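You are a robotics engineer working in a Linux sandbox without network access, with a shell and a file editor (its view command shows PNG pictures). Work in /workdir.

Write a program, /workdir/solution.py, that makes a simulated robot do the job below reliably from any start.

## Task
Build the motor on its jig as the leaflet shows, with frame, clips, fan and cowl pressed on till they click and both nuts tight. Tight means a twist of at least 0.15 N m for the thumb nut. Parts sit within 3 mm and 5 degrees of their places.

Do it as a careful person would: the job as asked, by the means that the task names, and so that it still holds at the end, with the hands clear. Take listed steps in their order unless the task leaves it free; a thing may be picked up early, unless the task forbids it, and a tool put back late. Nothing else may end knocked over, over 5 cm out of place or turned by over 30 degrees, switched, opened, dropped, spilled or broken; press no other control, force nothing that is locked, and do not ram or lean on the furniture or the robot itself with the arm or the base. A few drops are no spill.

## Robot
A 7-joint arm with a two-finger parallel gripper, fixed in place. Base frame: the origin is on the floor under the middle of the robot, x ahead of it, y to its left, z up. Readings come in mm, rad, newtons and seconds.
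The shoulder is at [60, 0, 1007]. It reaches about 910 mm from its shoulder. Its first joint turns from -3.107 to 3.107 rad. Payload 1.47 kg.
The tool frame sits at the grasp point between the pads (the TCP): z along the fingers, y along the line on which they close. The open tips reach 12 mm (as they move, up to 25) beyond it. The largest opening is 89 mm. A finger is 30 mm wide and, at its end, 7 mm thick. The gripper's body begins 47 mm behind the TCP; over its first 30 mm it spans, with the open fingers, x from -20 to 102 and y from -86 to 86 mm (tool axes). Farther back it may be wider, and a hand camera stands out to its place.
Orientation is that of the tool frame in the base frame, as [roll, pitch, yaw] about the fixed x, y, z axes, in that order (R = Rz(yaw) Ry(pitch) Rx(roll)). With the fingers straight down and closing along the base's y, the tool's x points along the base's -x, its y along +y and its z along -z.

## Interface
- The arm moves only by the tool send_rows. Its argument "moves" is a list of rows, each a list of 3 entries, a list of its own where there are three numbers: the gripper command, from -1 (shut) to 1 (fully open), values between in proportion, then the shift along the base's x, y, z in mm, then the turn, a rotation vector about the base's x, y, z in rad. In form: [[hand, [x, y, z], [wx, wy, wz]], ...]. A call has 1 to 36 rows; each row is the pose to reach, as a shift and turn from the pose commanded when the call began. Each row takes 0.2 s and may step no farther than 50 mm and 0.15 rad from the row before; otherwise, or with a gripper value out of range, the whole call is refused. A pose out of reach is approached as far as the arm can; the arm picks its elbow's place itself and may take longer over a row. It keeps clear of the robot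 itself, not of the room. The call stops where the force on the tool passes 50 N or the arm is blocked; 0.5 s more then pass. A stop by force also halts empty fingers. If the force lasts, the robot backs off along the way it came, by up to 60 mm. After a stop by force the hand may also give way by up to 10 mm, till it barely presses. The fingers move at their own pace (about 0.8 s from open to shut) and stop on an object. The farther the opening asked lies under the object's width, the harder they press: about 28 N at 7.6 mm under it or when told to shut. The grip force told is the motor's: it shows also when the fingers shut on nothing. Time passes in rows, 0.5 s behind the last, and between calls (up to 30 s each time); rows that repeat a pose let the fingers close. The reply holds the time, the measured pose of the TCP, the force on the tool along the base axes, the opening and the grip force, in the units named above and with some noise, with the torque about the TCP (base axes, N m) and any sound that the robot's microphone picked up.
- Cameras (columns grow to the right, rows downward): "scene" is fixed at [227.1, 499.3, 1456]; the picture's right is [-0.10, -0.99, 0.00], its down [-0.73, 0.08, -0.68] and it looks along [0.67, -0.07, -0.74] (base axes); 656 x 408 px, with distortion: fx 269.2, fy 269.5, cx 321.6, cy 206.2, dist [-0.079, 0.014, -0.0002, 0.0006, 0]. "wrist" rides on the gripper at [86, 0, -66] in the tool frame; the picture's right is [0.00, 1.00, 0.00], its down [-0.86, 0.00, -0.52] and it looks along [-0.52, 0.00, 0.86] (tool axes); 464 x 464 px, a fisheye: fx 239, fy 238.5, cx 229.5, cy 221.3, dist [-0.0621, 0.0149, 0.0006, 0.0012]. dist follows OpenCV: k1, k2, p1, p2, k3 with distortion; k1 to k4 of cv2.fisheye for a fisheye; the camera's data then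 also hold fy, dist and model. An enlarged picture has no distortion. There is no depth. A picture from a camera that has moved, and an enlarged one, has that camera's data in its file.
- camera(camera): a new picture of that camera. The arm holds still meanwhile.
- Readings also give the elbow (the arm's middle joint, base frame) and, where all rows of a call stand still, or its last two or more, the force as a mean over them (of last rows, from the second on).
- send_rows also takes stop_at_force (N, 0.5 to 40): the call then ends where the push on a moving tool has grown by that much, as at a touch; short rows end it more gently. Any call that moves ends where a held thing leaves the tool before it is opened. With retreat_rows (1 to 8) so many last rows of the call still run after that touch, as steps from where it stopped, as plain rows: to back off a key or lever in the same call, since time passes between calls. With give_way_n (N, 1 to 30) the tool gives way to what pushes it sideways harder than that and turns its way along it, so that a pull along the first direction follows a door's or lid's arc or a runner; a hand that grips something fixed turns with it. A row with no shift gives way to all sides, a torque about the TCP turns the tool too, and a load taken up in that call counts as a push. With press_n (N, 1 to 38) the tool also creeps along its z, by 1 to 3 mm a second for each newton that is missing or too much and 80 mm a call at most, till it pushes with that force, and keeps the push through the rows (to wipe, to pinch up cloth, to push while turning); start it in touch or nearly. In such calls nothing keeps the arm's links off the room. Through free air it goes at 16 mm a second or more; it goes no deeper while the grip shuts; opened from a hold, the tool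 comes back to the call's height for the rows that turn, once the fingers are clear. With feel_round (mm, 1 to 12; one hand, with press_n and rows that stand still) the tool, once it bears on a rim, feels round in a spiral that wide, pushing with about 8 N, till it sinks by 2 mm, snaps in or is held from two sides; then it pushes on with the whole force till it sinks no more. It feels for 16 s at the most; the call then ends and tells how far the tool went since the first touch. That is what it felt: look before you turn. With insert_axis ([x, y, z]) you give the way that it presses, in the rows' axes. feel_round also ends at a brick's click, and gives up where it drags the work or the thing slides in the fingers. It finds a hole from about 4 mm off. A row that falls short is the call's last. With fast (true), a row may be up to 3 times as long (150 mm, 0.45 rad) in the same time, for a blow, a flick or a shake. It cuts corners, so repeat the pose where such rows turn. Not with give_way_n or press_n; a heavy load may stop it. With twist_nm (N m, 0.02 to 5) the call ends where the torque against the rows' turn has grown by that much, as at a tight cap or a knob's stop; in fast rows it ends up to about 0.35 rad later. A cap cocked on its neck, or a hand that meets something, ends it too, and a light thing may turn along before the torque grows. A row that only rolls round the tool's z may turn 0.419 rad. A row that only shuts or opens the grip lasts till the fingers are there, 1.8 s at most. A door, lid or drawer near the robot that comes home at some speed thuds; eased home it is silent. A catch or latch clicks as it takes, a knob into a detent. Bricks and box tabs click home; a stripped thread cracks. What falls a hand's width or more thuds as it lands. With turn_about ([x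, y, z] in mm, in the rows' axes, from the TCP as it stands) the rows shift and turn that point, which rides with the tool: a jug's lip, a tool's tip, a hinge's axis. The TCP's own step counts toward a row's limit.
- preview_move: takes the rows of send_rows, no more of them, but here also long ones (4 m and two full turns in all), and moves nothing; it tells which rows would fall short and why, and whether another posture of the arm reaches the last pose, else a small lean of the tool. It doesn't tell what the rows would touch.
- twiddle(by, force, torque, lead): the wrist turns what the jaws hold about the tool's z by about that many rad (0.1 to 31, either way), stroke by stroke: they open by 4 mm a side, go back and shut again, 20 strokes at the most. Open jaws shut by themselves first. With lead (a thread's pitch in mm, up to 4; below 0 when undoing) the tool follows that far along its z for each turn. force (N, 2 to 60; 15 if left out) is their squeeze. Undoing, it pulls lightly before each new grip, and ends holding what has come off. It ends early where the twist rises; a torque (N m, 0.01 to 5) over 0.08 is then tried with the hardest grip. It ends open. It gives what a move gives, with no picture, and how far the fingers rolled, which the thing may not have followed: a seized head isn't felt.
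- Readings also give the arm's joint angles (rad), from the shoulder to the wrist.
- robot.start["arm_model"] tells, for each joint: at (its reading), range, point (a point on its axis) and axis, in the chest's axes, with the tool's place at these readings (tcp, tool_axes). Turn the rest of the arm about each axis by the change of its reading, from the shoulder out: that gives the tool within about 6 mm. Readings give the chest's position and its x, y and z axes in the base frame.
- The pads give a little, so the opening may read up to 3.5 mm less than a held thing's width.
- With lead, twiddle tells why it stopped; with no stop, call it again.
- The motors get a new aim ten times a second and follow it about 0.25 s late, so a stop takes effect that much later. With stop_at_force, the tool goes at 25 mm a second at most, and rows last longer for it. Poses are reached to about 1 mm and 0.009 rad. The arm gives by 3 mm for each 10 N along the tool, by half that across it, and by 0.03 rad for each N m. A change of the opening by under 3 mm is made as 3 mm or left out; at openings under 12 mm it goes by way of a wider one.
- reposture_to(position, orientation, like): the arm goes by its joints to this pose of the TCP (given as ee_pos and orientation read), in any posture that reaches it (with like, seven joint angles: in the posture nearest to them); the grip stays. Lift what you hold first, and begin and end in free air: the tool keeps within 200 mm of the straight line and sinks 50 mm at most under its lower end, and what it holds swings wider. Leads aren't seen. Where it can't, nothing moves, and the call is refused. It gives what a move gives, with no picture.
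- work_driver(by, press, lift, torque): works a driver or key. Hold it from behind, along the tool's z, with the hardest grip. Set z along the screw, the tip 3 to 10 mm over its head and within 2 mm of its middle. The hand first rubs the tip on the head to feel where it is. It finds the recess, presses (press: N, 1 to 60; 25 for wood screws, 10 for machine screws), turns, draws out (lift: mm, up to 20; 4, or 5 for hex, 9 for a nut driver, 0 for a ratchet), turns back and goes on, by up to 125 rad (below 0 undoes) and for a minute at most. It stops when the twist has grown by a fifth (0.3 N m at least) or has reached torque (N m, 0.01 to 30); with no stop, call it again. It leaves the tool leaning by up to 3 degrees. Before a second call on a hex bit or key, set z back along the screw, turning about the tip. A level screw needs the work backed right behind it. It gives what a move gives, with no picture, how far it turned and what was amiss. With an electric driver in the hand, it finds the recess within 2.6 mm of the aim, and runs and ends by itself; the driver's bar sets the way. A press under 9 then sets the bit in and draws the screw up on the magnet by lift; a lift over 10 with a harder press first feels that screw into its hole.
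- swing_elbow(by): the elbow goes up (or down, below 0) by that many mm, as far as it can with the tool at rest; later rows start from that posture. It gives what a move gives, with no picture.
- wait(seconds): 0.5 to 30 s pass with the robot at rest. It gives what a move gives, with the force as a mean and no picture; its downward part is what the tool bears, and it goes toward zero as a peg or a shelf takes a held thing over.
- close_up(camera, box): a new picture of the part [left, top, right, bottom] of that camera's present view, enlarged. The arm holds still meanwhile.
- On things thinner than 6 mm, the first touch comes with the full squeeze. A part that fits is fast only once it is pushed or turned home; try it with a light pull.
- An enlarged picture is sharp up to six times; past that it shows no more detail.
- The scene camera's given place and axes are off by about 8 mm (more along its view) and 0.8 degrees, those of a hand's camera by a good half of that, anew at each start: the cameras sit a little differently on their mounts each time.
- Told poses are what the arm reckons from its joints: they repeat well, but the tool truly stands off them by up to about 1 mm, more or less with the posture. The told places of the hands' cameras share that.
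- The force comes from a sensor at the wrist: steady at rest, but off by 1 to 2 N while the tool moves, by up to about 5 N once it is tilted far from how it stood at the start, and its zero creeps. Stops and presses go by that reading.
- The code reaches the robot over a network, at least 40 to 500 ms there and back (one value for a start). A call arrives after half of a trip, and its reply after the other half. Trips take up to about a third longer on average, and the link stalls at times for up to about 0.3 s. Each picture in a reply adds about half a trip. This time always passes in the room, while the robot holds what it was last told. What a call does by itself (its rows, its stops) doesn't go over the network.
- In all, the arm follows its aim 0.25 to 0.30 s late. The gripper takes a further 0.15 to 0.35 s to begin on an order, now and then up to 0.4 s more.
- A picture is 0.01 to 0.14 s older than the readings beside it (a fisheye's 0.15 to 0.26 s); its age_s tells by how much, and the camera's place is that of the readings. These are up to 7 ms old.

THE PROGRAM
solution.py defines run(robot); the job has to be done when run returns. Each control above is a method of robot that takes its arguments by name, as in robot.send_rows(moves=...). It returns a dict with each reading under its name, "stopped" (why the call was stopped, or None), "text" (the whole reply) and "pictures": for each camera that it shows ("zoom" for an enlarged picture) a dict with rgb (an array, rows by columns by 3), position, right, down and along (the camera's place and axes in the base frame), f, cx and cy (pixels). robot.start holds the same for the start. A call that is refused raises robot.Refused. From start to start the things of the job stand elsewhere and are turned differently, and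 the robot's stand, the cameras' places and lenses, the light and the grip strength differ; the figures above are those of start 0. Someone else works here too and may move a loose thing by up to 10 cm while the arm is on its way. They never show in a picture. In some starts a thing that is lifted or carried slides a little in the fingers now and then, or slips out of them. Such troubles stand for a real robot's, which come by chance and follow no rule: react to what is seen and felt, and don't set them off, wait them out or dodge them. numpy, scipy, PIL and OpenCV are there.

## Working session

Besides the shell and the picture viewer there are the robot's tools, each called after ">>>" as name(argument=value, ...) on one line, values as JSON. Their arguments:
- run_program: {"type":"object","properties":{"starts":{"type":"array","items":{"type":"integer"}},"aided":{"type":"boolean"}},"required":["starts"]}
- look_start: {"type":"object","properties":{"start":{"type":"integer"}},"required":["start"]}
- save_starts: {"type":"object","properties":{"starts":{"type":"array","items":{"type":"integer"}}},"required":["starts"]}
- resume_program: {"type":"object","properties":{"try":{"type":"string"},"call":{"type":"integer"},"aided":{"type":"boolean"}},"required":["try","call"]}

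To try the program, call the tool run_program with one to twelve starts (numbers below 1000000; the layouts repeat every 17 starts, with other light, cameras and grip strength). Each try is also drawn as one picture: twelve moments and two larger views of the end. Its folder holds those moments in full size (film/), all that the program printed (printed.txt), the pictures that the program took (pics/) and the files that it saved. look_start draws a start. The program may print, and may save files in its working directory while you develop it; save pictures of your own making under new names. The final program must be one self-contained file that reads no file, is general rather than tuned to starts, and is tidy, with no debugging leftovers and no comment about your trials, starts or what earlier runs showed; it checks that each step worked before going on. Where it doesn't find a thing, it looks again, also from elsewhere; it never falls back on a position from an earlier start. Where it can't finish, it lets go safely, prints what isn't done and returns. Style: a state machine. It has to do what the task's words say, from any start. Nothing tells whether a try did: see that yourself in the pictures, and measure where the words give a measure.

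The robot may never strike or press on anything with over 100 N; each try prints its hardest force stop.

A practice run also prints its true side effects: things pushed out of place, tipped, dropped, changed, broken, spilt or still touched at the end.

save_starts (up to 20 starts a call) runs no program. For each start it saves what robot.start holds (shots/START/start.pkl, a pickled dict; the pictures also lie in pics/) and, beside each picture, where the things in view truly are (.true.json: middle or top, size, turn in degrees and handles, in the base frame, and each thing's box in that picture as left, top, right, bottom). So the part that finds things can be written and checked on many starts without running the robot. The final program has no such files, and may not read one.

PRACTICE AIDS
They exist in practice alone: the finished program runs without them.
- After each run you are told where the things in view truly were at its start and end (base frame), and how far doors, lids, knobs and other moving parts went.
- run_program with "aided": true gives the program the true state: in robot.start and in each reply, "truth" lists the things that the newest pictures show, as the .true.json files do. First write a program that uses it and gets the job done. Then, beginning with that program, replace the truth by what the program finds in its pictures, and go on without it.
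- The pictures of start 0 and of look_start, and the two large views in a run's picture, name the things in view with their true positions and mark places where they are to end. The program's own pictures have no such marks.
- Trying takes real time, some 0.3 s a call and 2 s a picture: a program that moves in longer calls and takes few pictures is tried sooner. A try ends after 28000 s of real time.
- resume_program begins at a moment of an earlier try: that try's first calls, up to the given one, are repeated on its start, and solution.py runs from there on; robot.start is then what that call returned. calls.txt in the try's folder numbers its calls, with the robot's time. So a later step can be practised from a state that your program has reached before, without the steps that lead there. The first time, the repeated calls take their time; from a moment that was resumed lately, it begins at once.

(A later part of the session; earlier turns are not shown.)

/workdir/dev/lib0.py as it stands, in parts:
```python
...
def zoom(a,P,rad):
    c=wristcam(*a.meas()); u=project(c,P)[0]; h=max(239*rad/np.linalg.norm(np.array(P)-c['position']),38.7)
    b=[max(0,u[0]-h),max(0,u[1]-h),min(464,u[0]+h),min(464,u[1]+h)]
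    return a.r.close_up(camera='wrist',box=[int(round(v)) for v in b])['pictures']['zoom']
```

```bash
cd /workdir; sed -n 1275,1378p solution.py; sed -n 1448,1545p solution.py; python3 - <<'E'
import re,glob,json
code={'send_rows':'s','close_up':'C','twiddle':'T','reposture_to':'R','camera':'W'}
for s in range(101,111):
    L=[l.split() for l in open(f'runs/036_start{s}/calls.txt')]
    q=''.join(code[l[3]] for l in L)
    print(s,[ (m.start()+1) for m in re.finditer('CC',q)], len(re.findall('CC',q)), len(glob.glob(f'runs/036_start{s}/pics/*zoom.png')), q.count('C'))
E
ls runs/036_start101/pics | grep png | tr '\n' ' '
```

```text
class Job:
    """Each state is a method that returns the next state."""

    def __init__(self, robot):
        self.hand = Hand(robot)
        self.jig = self.palette = None
        self.loose, self.built, self.holders = [], [], []
        self.leaflet = None                         # points on it
        self.first_sights = []                      # for each outlook, the bench's plan before any part was moved
        self.first_places = []                      # the parts as they stood then
        self.part = self.last_seen = None           # the part in work, and the place to look for it
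        self.grasp = self.held = None               # how it is taken, and its pose in the tool's frame
        self.goal = None                            # the part's seat as measured
        self.push = None                            # the tool's pose and the way for getting it out of a corner
        self.misses = []                            # the tool's poses at which the fingers failed to get it
        self.presses = 0                            # on the part since it was put in
        self.setbacks = self.fumbles = 0            # in this step, and with this grip
        self.trouble = ""

    @property
    def step(self):
        return STEPS[len(self.built)]

    @property
    def bench(self):
        return self.jig.pose[2, 3] - JIG_HEIGHT

    @property
    def motor(self):
        return [self.jig, *self.built]

    @property
    def top(self):
        """The height of the motor's top so far."""
        return max(thing.pose[2, 3] + thing.shape.height for thing in self.motor)

    def unwind(self):
        """Lifts the hand high, draws it in and brings the arm back to its usual posture."""
        hand, bearing = self.hand, bearing_of(self.hand.position)
        home = tool_pose([60, 0, self.bench + 360] + 430 * heading(bearing), bearing)
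        high = hand.drawn_in(shift(z=max(self.bench + 230 - hand.aim[2, 3], 0)) @ hand.aim)
        hand.move(high, shift(*(home - high)[:3, 3]) @ high, stride=30)
        hand.straighten(home)

    def travel(self, target, **how):
        """Goes up, across over everything in the way, and down to the target."""
        hand = self.hand
        for _ in range(2):
            if hand.tangled:
                self.unwind()
            top = max(hand.aim[2, 3], target[2, 3], self.bench + 215)
            ways = [hand.drawn_in(shift(z=top - end[2, 3]) @ end) for end in (hand.aim, target)]
            if hand.move(*ways, target, **how):
                return
            if not hand.fell_short:
                break
        raise Trouble("the arm was held up on its way")

    def obstacles(self, but=None, margin=8.0):
        """Points on everything that stands on the bench, with a margin in front of the leaflet.

        A part that lies in the leaflet's place has pushed it back.
        """
        while but and margin > -40 and but.holds(self.leaflet - margin * self.jig.pose[:3, 1], 2).any():
            margin -= 4
        clouds = [thing.cloud for thing in self.motor + self.loose + self.holders if thing is not but]
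        return np.vstack(clouds + [self.leaflet - margin * self.jig.pose[:3, 1]])

    def place_leaflet(self, plans):
        """Takes the leaflet as a wall that leans back from where the plans cease to show bare bench behind the jig."""
        bare = np.zeros(BACK_AREA.shape[:2], bool)
        for plan in plans:
            bare |= plan.bare(carry(self.jig.pose, BACK_AREA))
        depths = minimum_filter1d(np.cumprod(bare[:, :-1], axis=1).sum(1), 3)
        feet = BACK_AREA[np.arange(len(depths)), depths]
        self.leaflet = carry(self.jig.pose, np.vstack([feet + [0, 0.25 * z, z] for z in range(0, 300, 10)]))

    def ferry(self, *targets, doubt=0.0):
        """Carries the part gently through the targets, and no higher than the things on the way call for.

        It may hang out of its known place in the fingers by as much as doubt.
        """
        hand, shape, points = self.hand, self.step.shape, self.obstacles()
        cloud = carry(self.held, shape.cloud)

        def lowest(tool):
            tool = shift(z=self.bench + 25 - min(carry(tool, cloud)[:, 2].min(), underside(tool, hand.width))) @ tool
            near, load = points[np.linalg.norm(points[:, :2] - tool[:2, 3], axis=1) < 320], carry(tool, cloud)
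            beneath = near[cKDTree(load[:, :2]).query(near[:, :2], distance_upper_bound=14 + doubt)[0] < np.inf]
            tool = shift(z=max(beneath[:, 2].max(initial=0) + 8 - load[:, 2].min(), 0)) @ tool
            while clearance(tool, hand.width, near) < 6:
                tool = shift(z=6) @ tool
            return tool[2, 3] + doubt

        poses = [hand.aim]
        for target in targets:
            poses += path(poses[-1], target, 16, 0.1)
        heights = maximum_filter1d([lowest(tool) for tool in poses], 3)
        ways = [hand.drawn_in(shift(z=height - tool[2, 3]) @ tool) for tool, height in zip(poses, heights)]
        if not hand.move(*ways, targets[-1], stride=20, rest=4):
            raise Trouble(f"the {shape.name} was lost or held up on the way")

    # ------------------------------------------------------------------------- getting its bearings

    # ----------------------------------------------------------------------------- finding the parts

    def overlook(self, spot, height, margin, aside=0.0):
        """A view down on a spot and a margin round it, from a height over the bench."""
        hand, bearing, points = self.hand, bearing_of(spot), self.obstacles()
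        eye, tilt = carry(pose((*spot[:2], self.bench), bearing), (60, aside, height)), 0.0
        while (hand.spare_reach(hand.eye_at(eye, bearing, tilt)) < 2 * SPARE_REACH
               or clearance(hand.eye_at(eye, bearing, tilt), WIDEST, points) < 15):
            eye, tilt = eye - 15 * heading(bearing), tilt + 3 * DEG
        self.travel(hand.eye_at(eye, bearing, tilt), width=WIDEST, rest=3)
        return hand.look(spot, margin)

    def lacking(self, things):
        """The shapes of the parts that are still to be fitted and are not among the things."""
        needed = Counter(step.shape for step in STEPS[len(self.built):])
        return list((needed - Counter(thing.shape for thing in things)).elements())

    def survey(self):
        """Searches the whole bench afresh for standing parts, each time from elsewhere."""
        kept = [thing for thing in self.loose if self.stored(thing)]
        missing = self.lacking(kept)
        aside = 35 * bool(self.first_sights) * heading(2.4 * self.setbacks)
        finds, plans = [], []
        for spot in carry(self.jig.pose, OUTLOOKS) + aside:
            view = self.overlook(spot, 370, 150)
            finds += candidates(view, spot, 200, self.palette, dict.fromkeys(missing))
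            plans.append(Plan(view, pose(spot), 240, 1.5, self.palette))
        found = sort_out(finds, missing, self.motor + kept)
        self.loose = kept + found
        self.holders += [Thing(HOLDERS[thing.shape], pose((*thing.pose[:2, 3], self.bench), yaw_of(self.jig.pose)))
                         for thing in found if thing.shape in STORED]
        if not self.first_sights:
            self.first_sights, self.first_places = plans, [replace(thing) for thing in found]
            self.last_seen = self.jig.middle
            self.place_leaflet(plans)
        return self.choose

    def search(self):
        """Looks for the part wherever the bench has changed, beginning near where it last was.

        The motor's top comes after that, then the places where the fingers have missed it again and again, and the
        tops of other parts.
        """
        shape, tried, unlikely = self.step.shape, [], []

        def misses_at(spot):
            return sum(gap(miss, pose(spot)) < shape.size + 20 for miss in self.misses)

        for first in sorted(self.first_sights, key=lambda plan: gap(plan.frame, pose(self.last_seen))):
            plan = Plan(self.overlook(first.frame[:3, 3], 370, 150), first.frame, 240, 1.5, self.palette)
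            for spot in plan.newcomers(first, self.first_places, self.built + self.loose, self.holders, shape):
                if all(np.linalg.norm(spot - other) > 0.4 * shape.size + 5 for other in tried):
                    tried.append(spot)
                    if misses_at(spot) > 2:
                        unlikely.append(spot)
                    elif self.examine(spot):
                        return self.choose
        if self.examine_motor():
            return self.choose
        if self.setbacks > 3:
            beneath = sorted(self.loose, key=lambda thing: gap(thing.pose, pose(self.last_seen)))[:5]
            unlikely += [np.r_[thing.middle[:2], thing.cloud[:, 2].max()] for thing in beneath]
        if any(self.examine(spot) for spot in sorted(unlikely, key=misses_at)):
            return self.choose
        self.setbacks += 2
        return self.survey

    def examine_motor(self):
        """Examines the uppermost flange of the motor, from the middle to both ends."""
        flanges = [thing for thing in self.motor if thing.shape.radius > STUD]
        spots = carry(flanges[-1].pose, np.array([(x, 0, flanges[-1].shape.face.top) for x in (0, -36, 36)]))
        return any(self.examine(spot, 26) for spot in spots)

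    def examine(self, spot, doubt=None):
        """Takes a close look at a spot from two sides. If the part is there, it is noted among the loose ones."""
        shape, height = self.step.shape, max(290, spot[2] - self.bench + 220)
        doubt = doubt or 6 + 0.3 * shape.size
        views = [self.overlook(spot, height, shape.size + doubt + 12, aside)
                 for aside in (0, 110 * (-1) ** self.setbacks)]
        others = [thing for thing in self.motor + self.loose if gap(thing.pose, pose(spot)) < 220]
        thing = identify(views, shape, spot, doubt, others)
        painted = any(self.palette.bears_out(view, thing, others) for view in views)
        enough = (0.55 if shape in (BRUSH, SLEEVE) else 0.5 if shape.size < 20 else 0.46) - 0.01 * self.setbacks
        if thing.score < enough or not (painted or shape is BEARING) or self.impossible(thing, others):
            return False
        thing.pose = min((thing.pose @ flip for flip in shape.flips), key=tilt_of)
        if tilt_of(thing.pose) < 3 * DEG:
            thing.pose, thing.stray = upright(thing.pose), False
        if abs(thing.bottom - self.bench) < 2:
            thing.pose = shift(z=self.bench - thing.bottom) @ thing.pose
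        self.loose.append(thing)
        return True

    def impossible(self, thing, others):
        """Whether the thing would be one of the others, or be sunk into one or into a holder."""
        return (any(other.holds(thing.cloud, -1.0).mean() > 0.03 or other.holds(thing.cloud, 1.0).mean() > 0.4
                    for other in others)
                or any(holder.holds(thing.cloud, -2.0).mean() > 0.3
101 [51, 70, 88, 115, 134, 152, 173, 193, 214, 238, 260, 284, 305, 326, 348, 385, 423, 458, 481] 19 126 126
102 [51, 72, 92, 120, 157, 184, 205, 225, 243, 262, 283, 304, 331, 353, 374, 393, 414, 450, 484, 504] 20 127 127
103 [53, 73, 93, 123, 145, 163, 182, 200, 222, 241, 263, 286, 306, 325, 348, 369, 409, 452, 475] 19 120 120
104 [53, 74, 94, 122, 146, 164, 183, 192, 210, 228, 257, 285, 308, 327, 346, 367, 387, 423, 458, 482] 20 128 128
105 [52, 70, 89, 117, 140, 158, 177, 199, 219, 241, 281, 304, 324, 343, 363, 383, 423, 459, 486] 19 124 124
106 [53, 75, 97, 126, 148, 166, 185, 206, 224, 243, 266, 288, 309, 330, 351, 372, 410, 448, 472] 19 120 120
107 [52, 71, 92, 116, 135, 155, 174, 193, 213, 233, 258, 283, 303, 323, 344, 363, 402, 436, 459] 19 120 120
108 [53, 72, 105, 137, 159, 178, 196, 215, 235, 266, 291, 318, 340, 360, 379, 399, 437, 474, 500] 19 131 131
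109 [51, 69, 88, 113, 147, 165, 183, 192, 212, 235, 254, 279, 298, 320, 339, 370, 390, 429, 463, 488] 20 130 130
110 [52, 71, 90, 117, 138, 156, 181, 202, 222, 242, 266, 289, 308, 326, 346, 355, 374, 409, 447, 470] 20 125 125
000_scene.png 000_wrist.png 005_wrist.png 008_zoom.png 011_zoom.png 013_zoom.png 016_zoom.png 018_zoom.png 021_zoom.png 024_zoom.png 029_zoom.png 032_zoom.png 034_zoom.png 038_zoom.png 040_zoom.png 043_zoom.png 046_zoom.png 049_zoom.png 052_zoom.png 055_zoom.png 057_zoom.png 060_zoom.png 063_zoom.png 069_zoom.png 070_zoom.png 079_zoom.png 082_zoom.png 085_zoom.png 092_zoom.png 093_zoom.png 101_zoom.png 104_zoom.png 106_zoom.png 112_zoom.png 113_zoom.png 127_zoom.png 130_zoom.png 134_zoom.png 143_zoom.png 144_zoom.png 153_zoom.png 156_zoom.png 158_zoom.png 164_zoom.png 165_zoom.png 173_zoom.png 176_zoom.png 178_zoom.png 184_zoom.png 185_zoom.png 196_zoom.png 200_zoom.png 202_zoom.png 208_zoom.png 209_zoom.png 217_zoom.png 220_zoom.png 223_zoom.png 229_zoom.png 230_zoom.png 238_zoom.png 241_zoom.png 244_zoom.png 252_zoom.png 253_zoom.png 262_zoom.png 265_zoom.png 269_zoom.png 278_zoom.png 279_zoom.png 289_zoom.png 292_zoom.png 294_zoom.png 302_zoom.png 303_zoom.png 317_zoom.png 320_zoom.png 322_zoom.png 327_zoom.png 328_zoom.png 338_zoom.png 341_zoom.png 343_zoom.png 350_zoom.png 351_zoom.png 360_zoom.png 363_zoom.png 365_zoom.png 372_zoom.png 373_zoom.png 381_zoom.png 384_zoom.png 388_zoom.png 395_zoom.png 396_zoom.png 403_zoom.png 406_zoom.png 411_zoom.png 422_zoom.png 424_zoom.png 426_zoom.png 429_zoom.png 434_zoom.png 435_zoom.png 443_zoom.png 446_zoom.png 453_zoom.png 459_zoom.png 464_zoom.png 468_zoom.png 475_zoom.png 476_zoom.png 483_zoom.png 486_zoom.png 492_zoom.png 498_zoom.png 504_zoom.png 507_zoom.png 513_zoom.png 514_zoom.png 525_zoom.png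 528_zoom.png 530_zoom.png 537_zoom.png 538_zoom.png 551_zoom.png 554_zoom.png 557_zoom.png 560_zoom.png 
```

```bash
cd /workdir; cat > dev/look036.py <<'E'
import glob,json,sys
from PIL import Image, ImageDraw, ImageOps
def sheet(rows,out):
    n=max(len([1 for c in calls(s) if a<=c[0]<=b]) for s,a,b in rows)
    n=min(n,9); S=180
    m=Image.new('RGB',(S*n,S*len(rows)))
    for r,(s,a,b) in enumerate(rows):
        for i,(c,t,f) in enumerate([c for c in calls(s) if a<=c[0]<=b][:n]):
            im=ImageOps.autocontrast(Image.open(f).convert('RGB'),preserve_tone=True).resize((S,S),Image.LANCZOS)
            ImageDraw.Draw(im).text((2,2),f'{s} #{c} {t:.0f}s',fill=(255,255,0))
            m.paste(im,(i*S,r*S))
    m.save(out)
def calls(s):
    L=[l.split() for l in open(f'runs/036_start{s}/calls.txt')]
    cs=[(int(l[0]),float(l[1])) for l in L if l[3]=='close_up']
    fs=sorted(glob.glob(f'runs/036_start{s}/pics/*zoom.png'))
    return [(c,t,f) for (c,t),f in zip(cs,fs)]
if __name__=='__main__':
    sheet([(101,360,395),(102,135,186),(104,176,202),(104,234,259),(105,255,283),(108,80,107),(108,244,268),(109,122,149),(109,176,203),(109,348,372),(110,163,183),(110,338,366)],'dev/odd036.png')
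E
python3 dev/look036.py
```

```text
(no output)
```

View /workdir/dev/odd036.png

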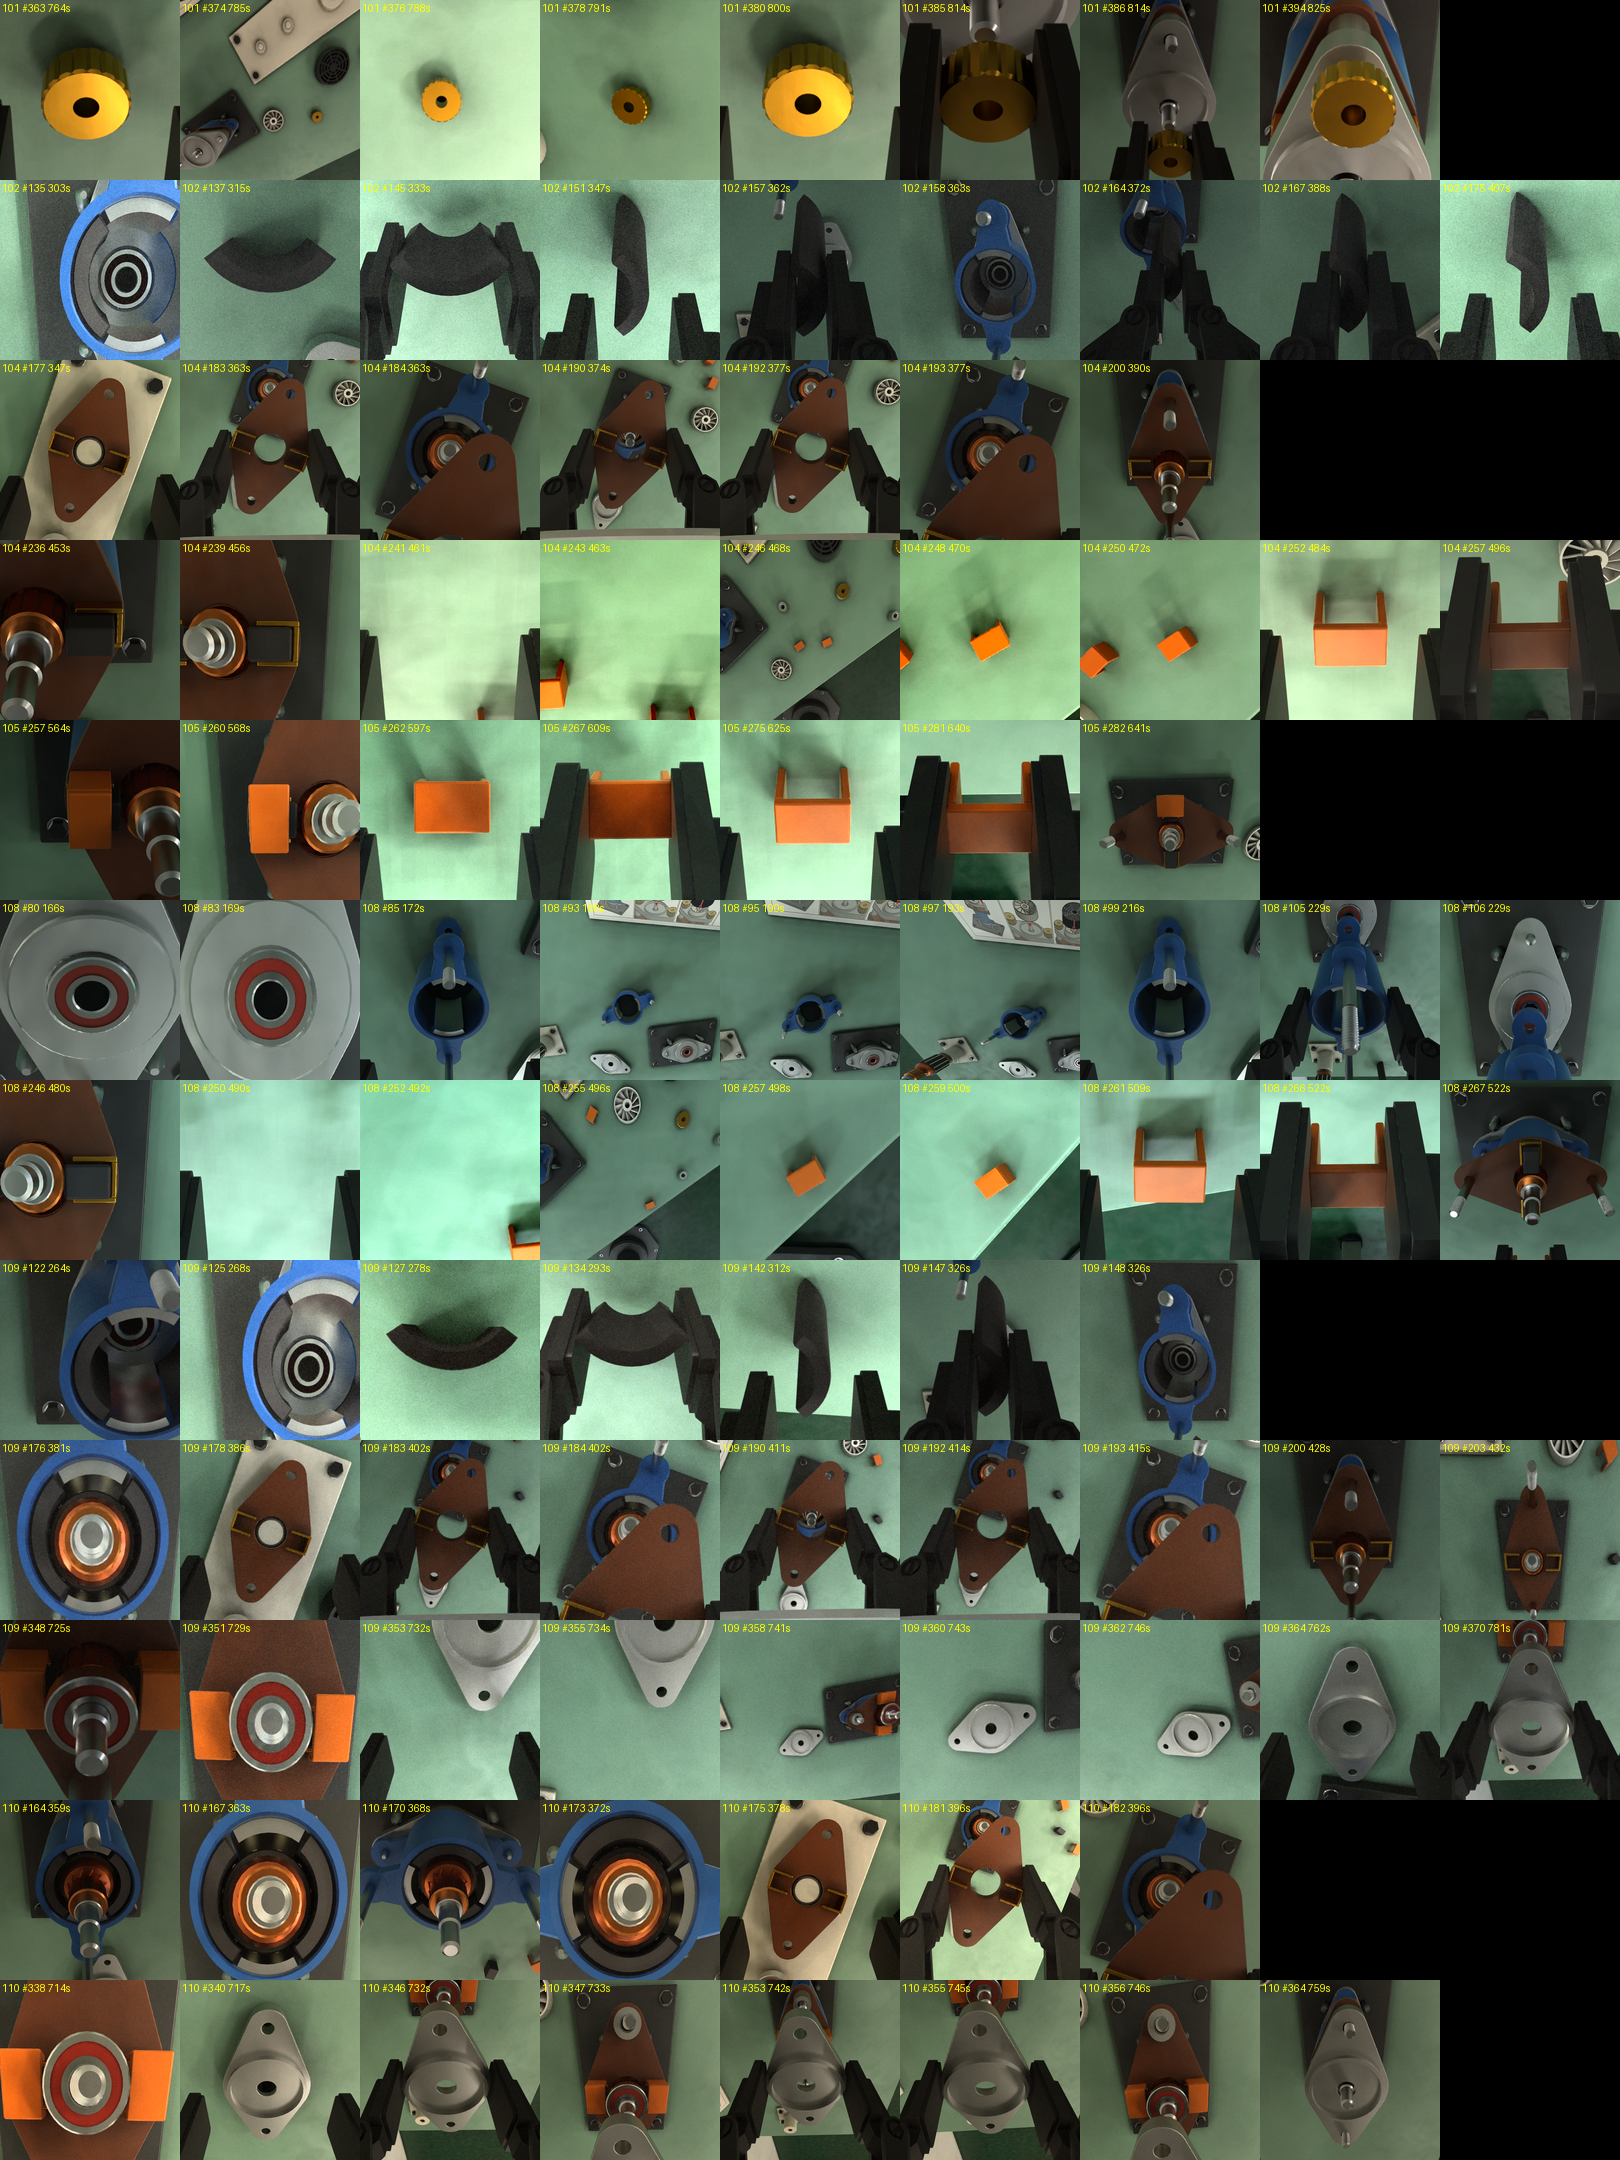

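```bash
cd /workdir; sed -n 360,386p runs/036_start101/calls.txt; echo; sed -n 84,106p runs/036_start108/calls.txt; cmp solution.py dev/main.py && echo final; grep -c -E "open\(|pickle|truth|json" solution.py
```

```text
360 755.5 s send_rows
361 758.1 s reposture_to
362 763.9 s send_rows
363 764.1 s close_up
364 766.0 s send_rows
365 767.8 s send_rows
366 769.5 s send_rows
367 771.8 s send_rows
368 773.6 s send_rows
369 774.7 s send_rows
370 778.4 s send_rows
371 779.5 s send_rows
372 781.3 s send_rows
373 784.8 s send_rows
374 785.0 s close_up
375 787.8 s send_rows
376 788.0 s close_up
377 790.5 s send_rows
378 790.7 s close_up
379 800.1 s send_rows
380 800.3 s close_up
381 802.8 s send_rows
382 804.5 s send_rows
383 805.6 s send_rows
384 813.5 s send_rows
385 813.7 s close_up
386 814.1 s close_up

84 171.9 s send_rows
85 172.0 s close_up
86 173.7 s send_rows
87 177.8 s send_rows
88 179.9 s send_rows
89 182.3 s send_rows
90 182.7 s send_rows
91 183.9 s send_rows
92 188.1 s send_rows
93 188.1 s close_up
94 190.2 s send_rows
95 190.3 s close_up
96 192.5 s send_rows
97 192.6 s close_up
98 215.8 s send_rows
99 215.9 s close_up
100 217.6 s send_rows
101 221.8 s send_rows
102 223.7 s send_rows
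103 224.8 s send_rows
104 228.9 s send_rows
105 229.0 s close_up
106 229.2 s close_up
final
0
```

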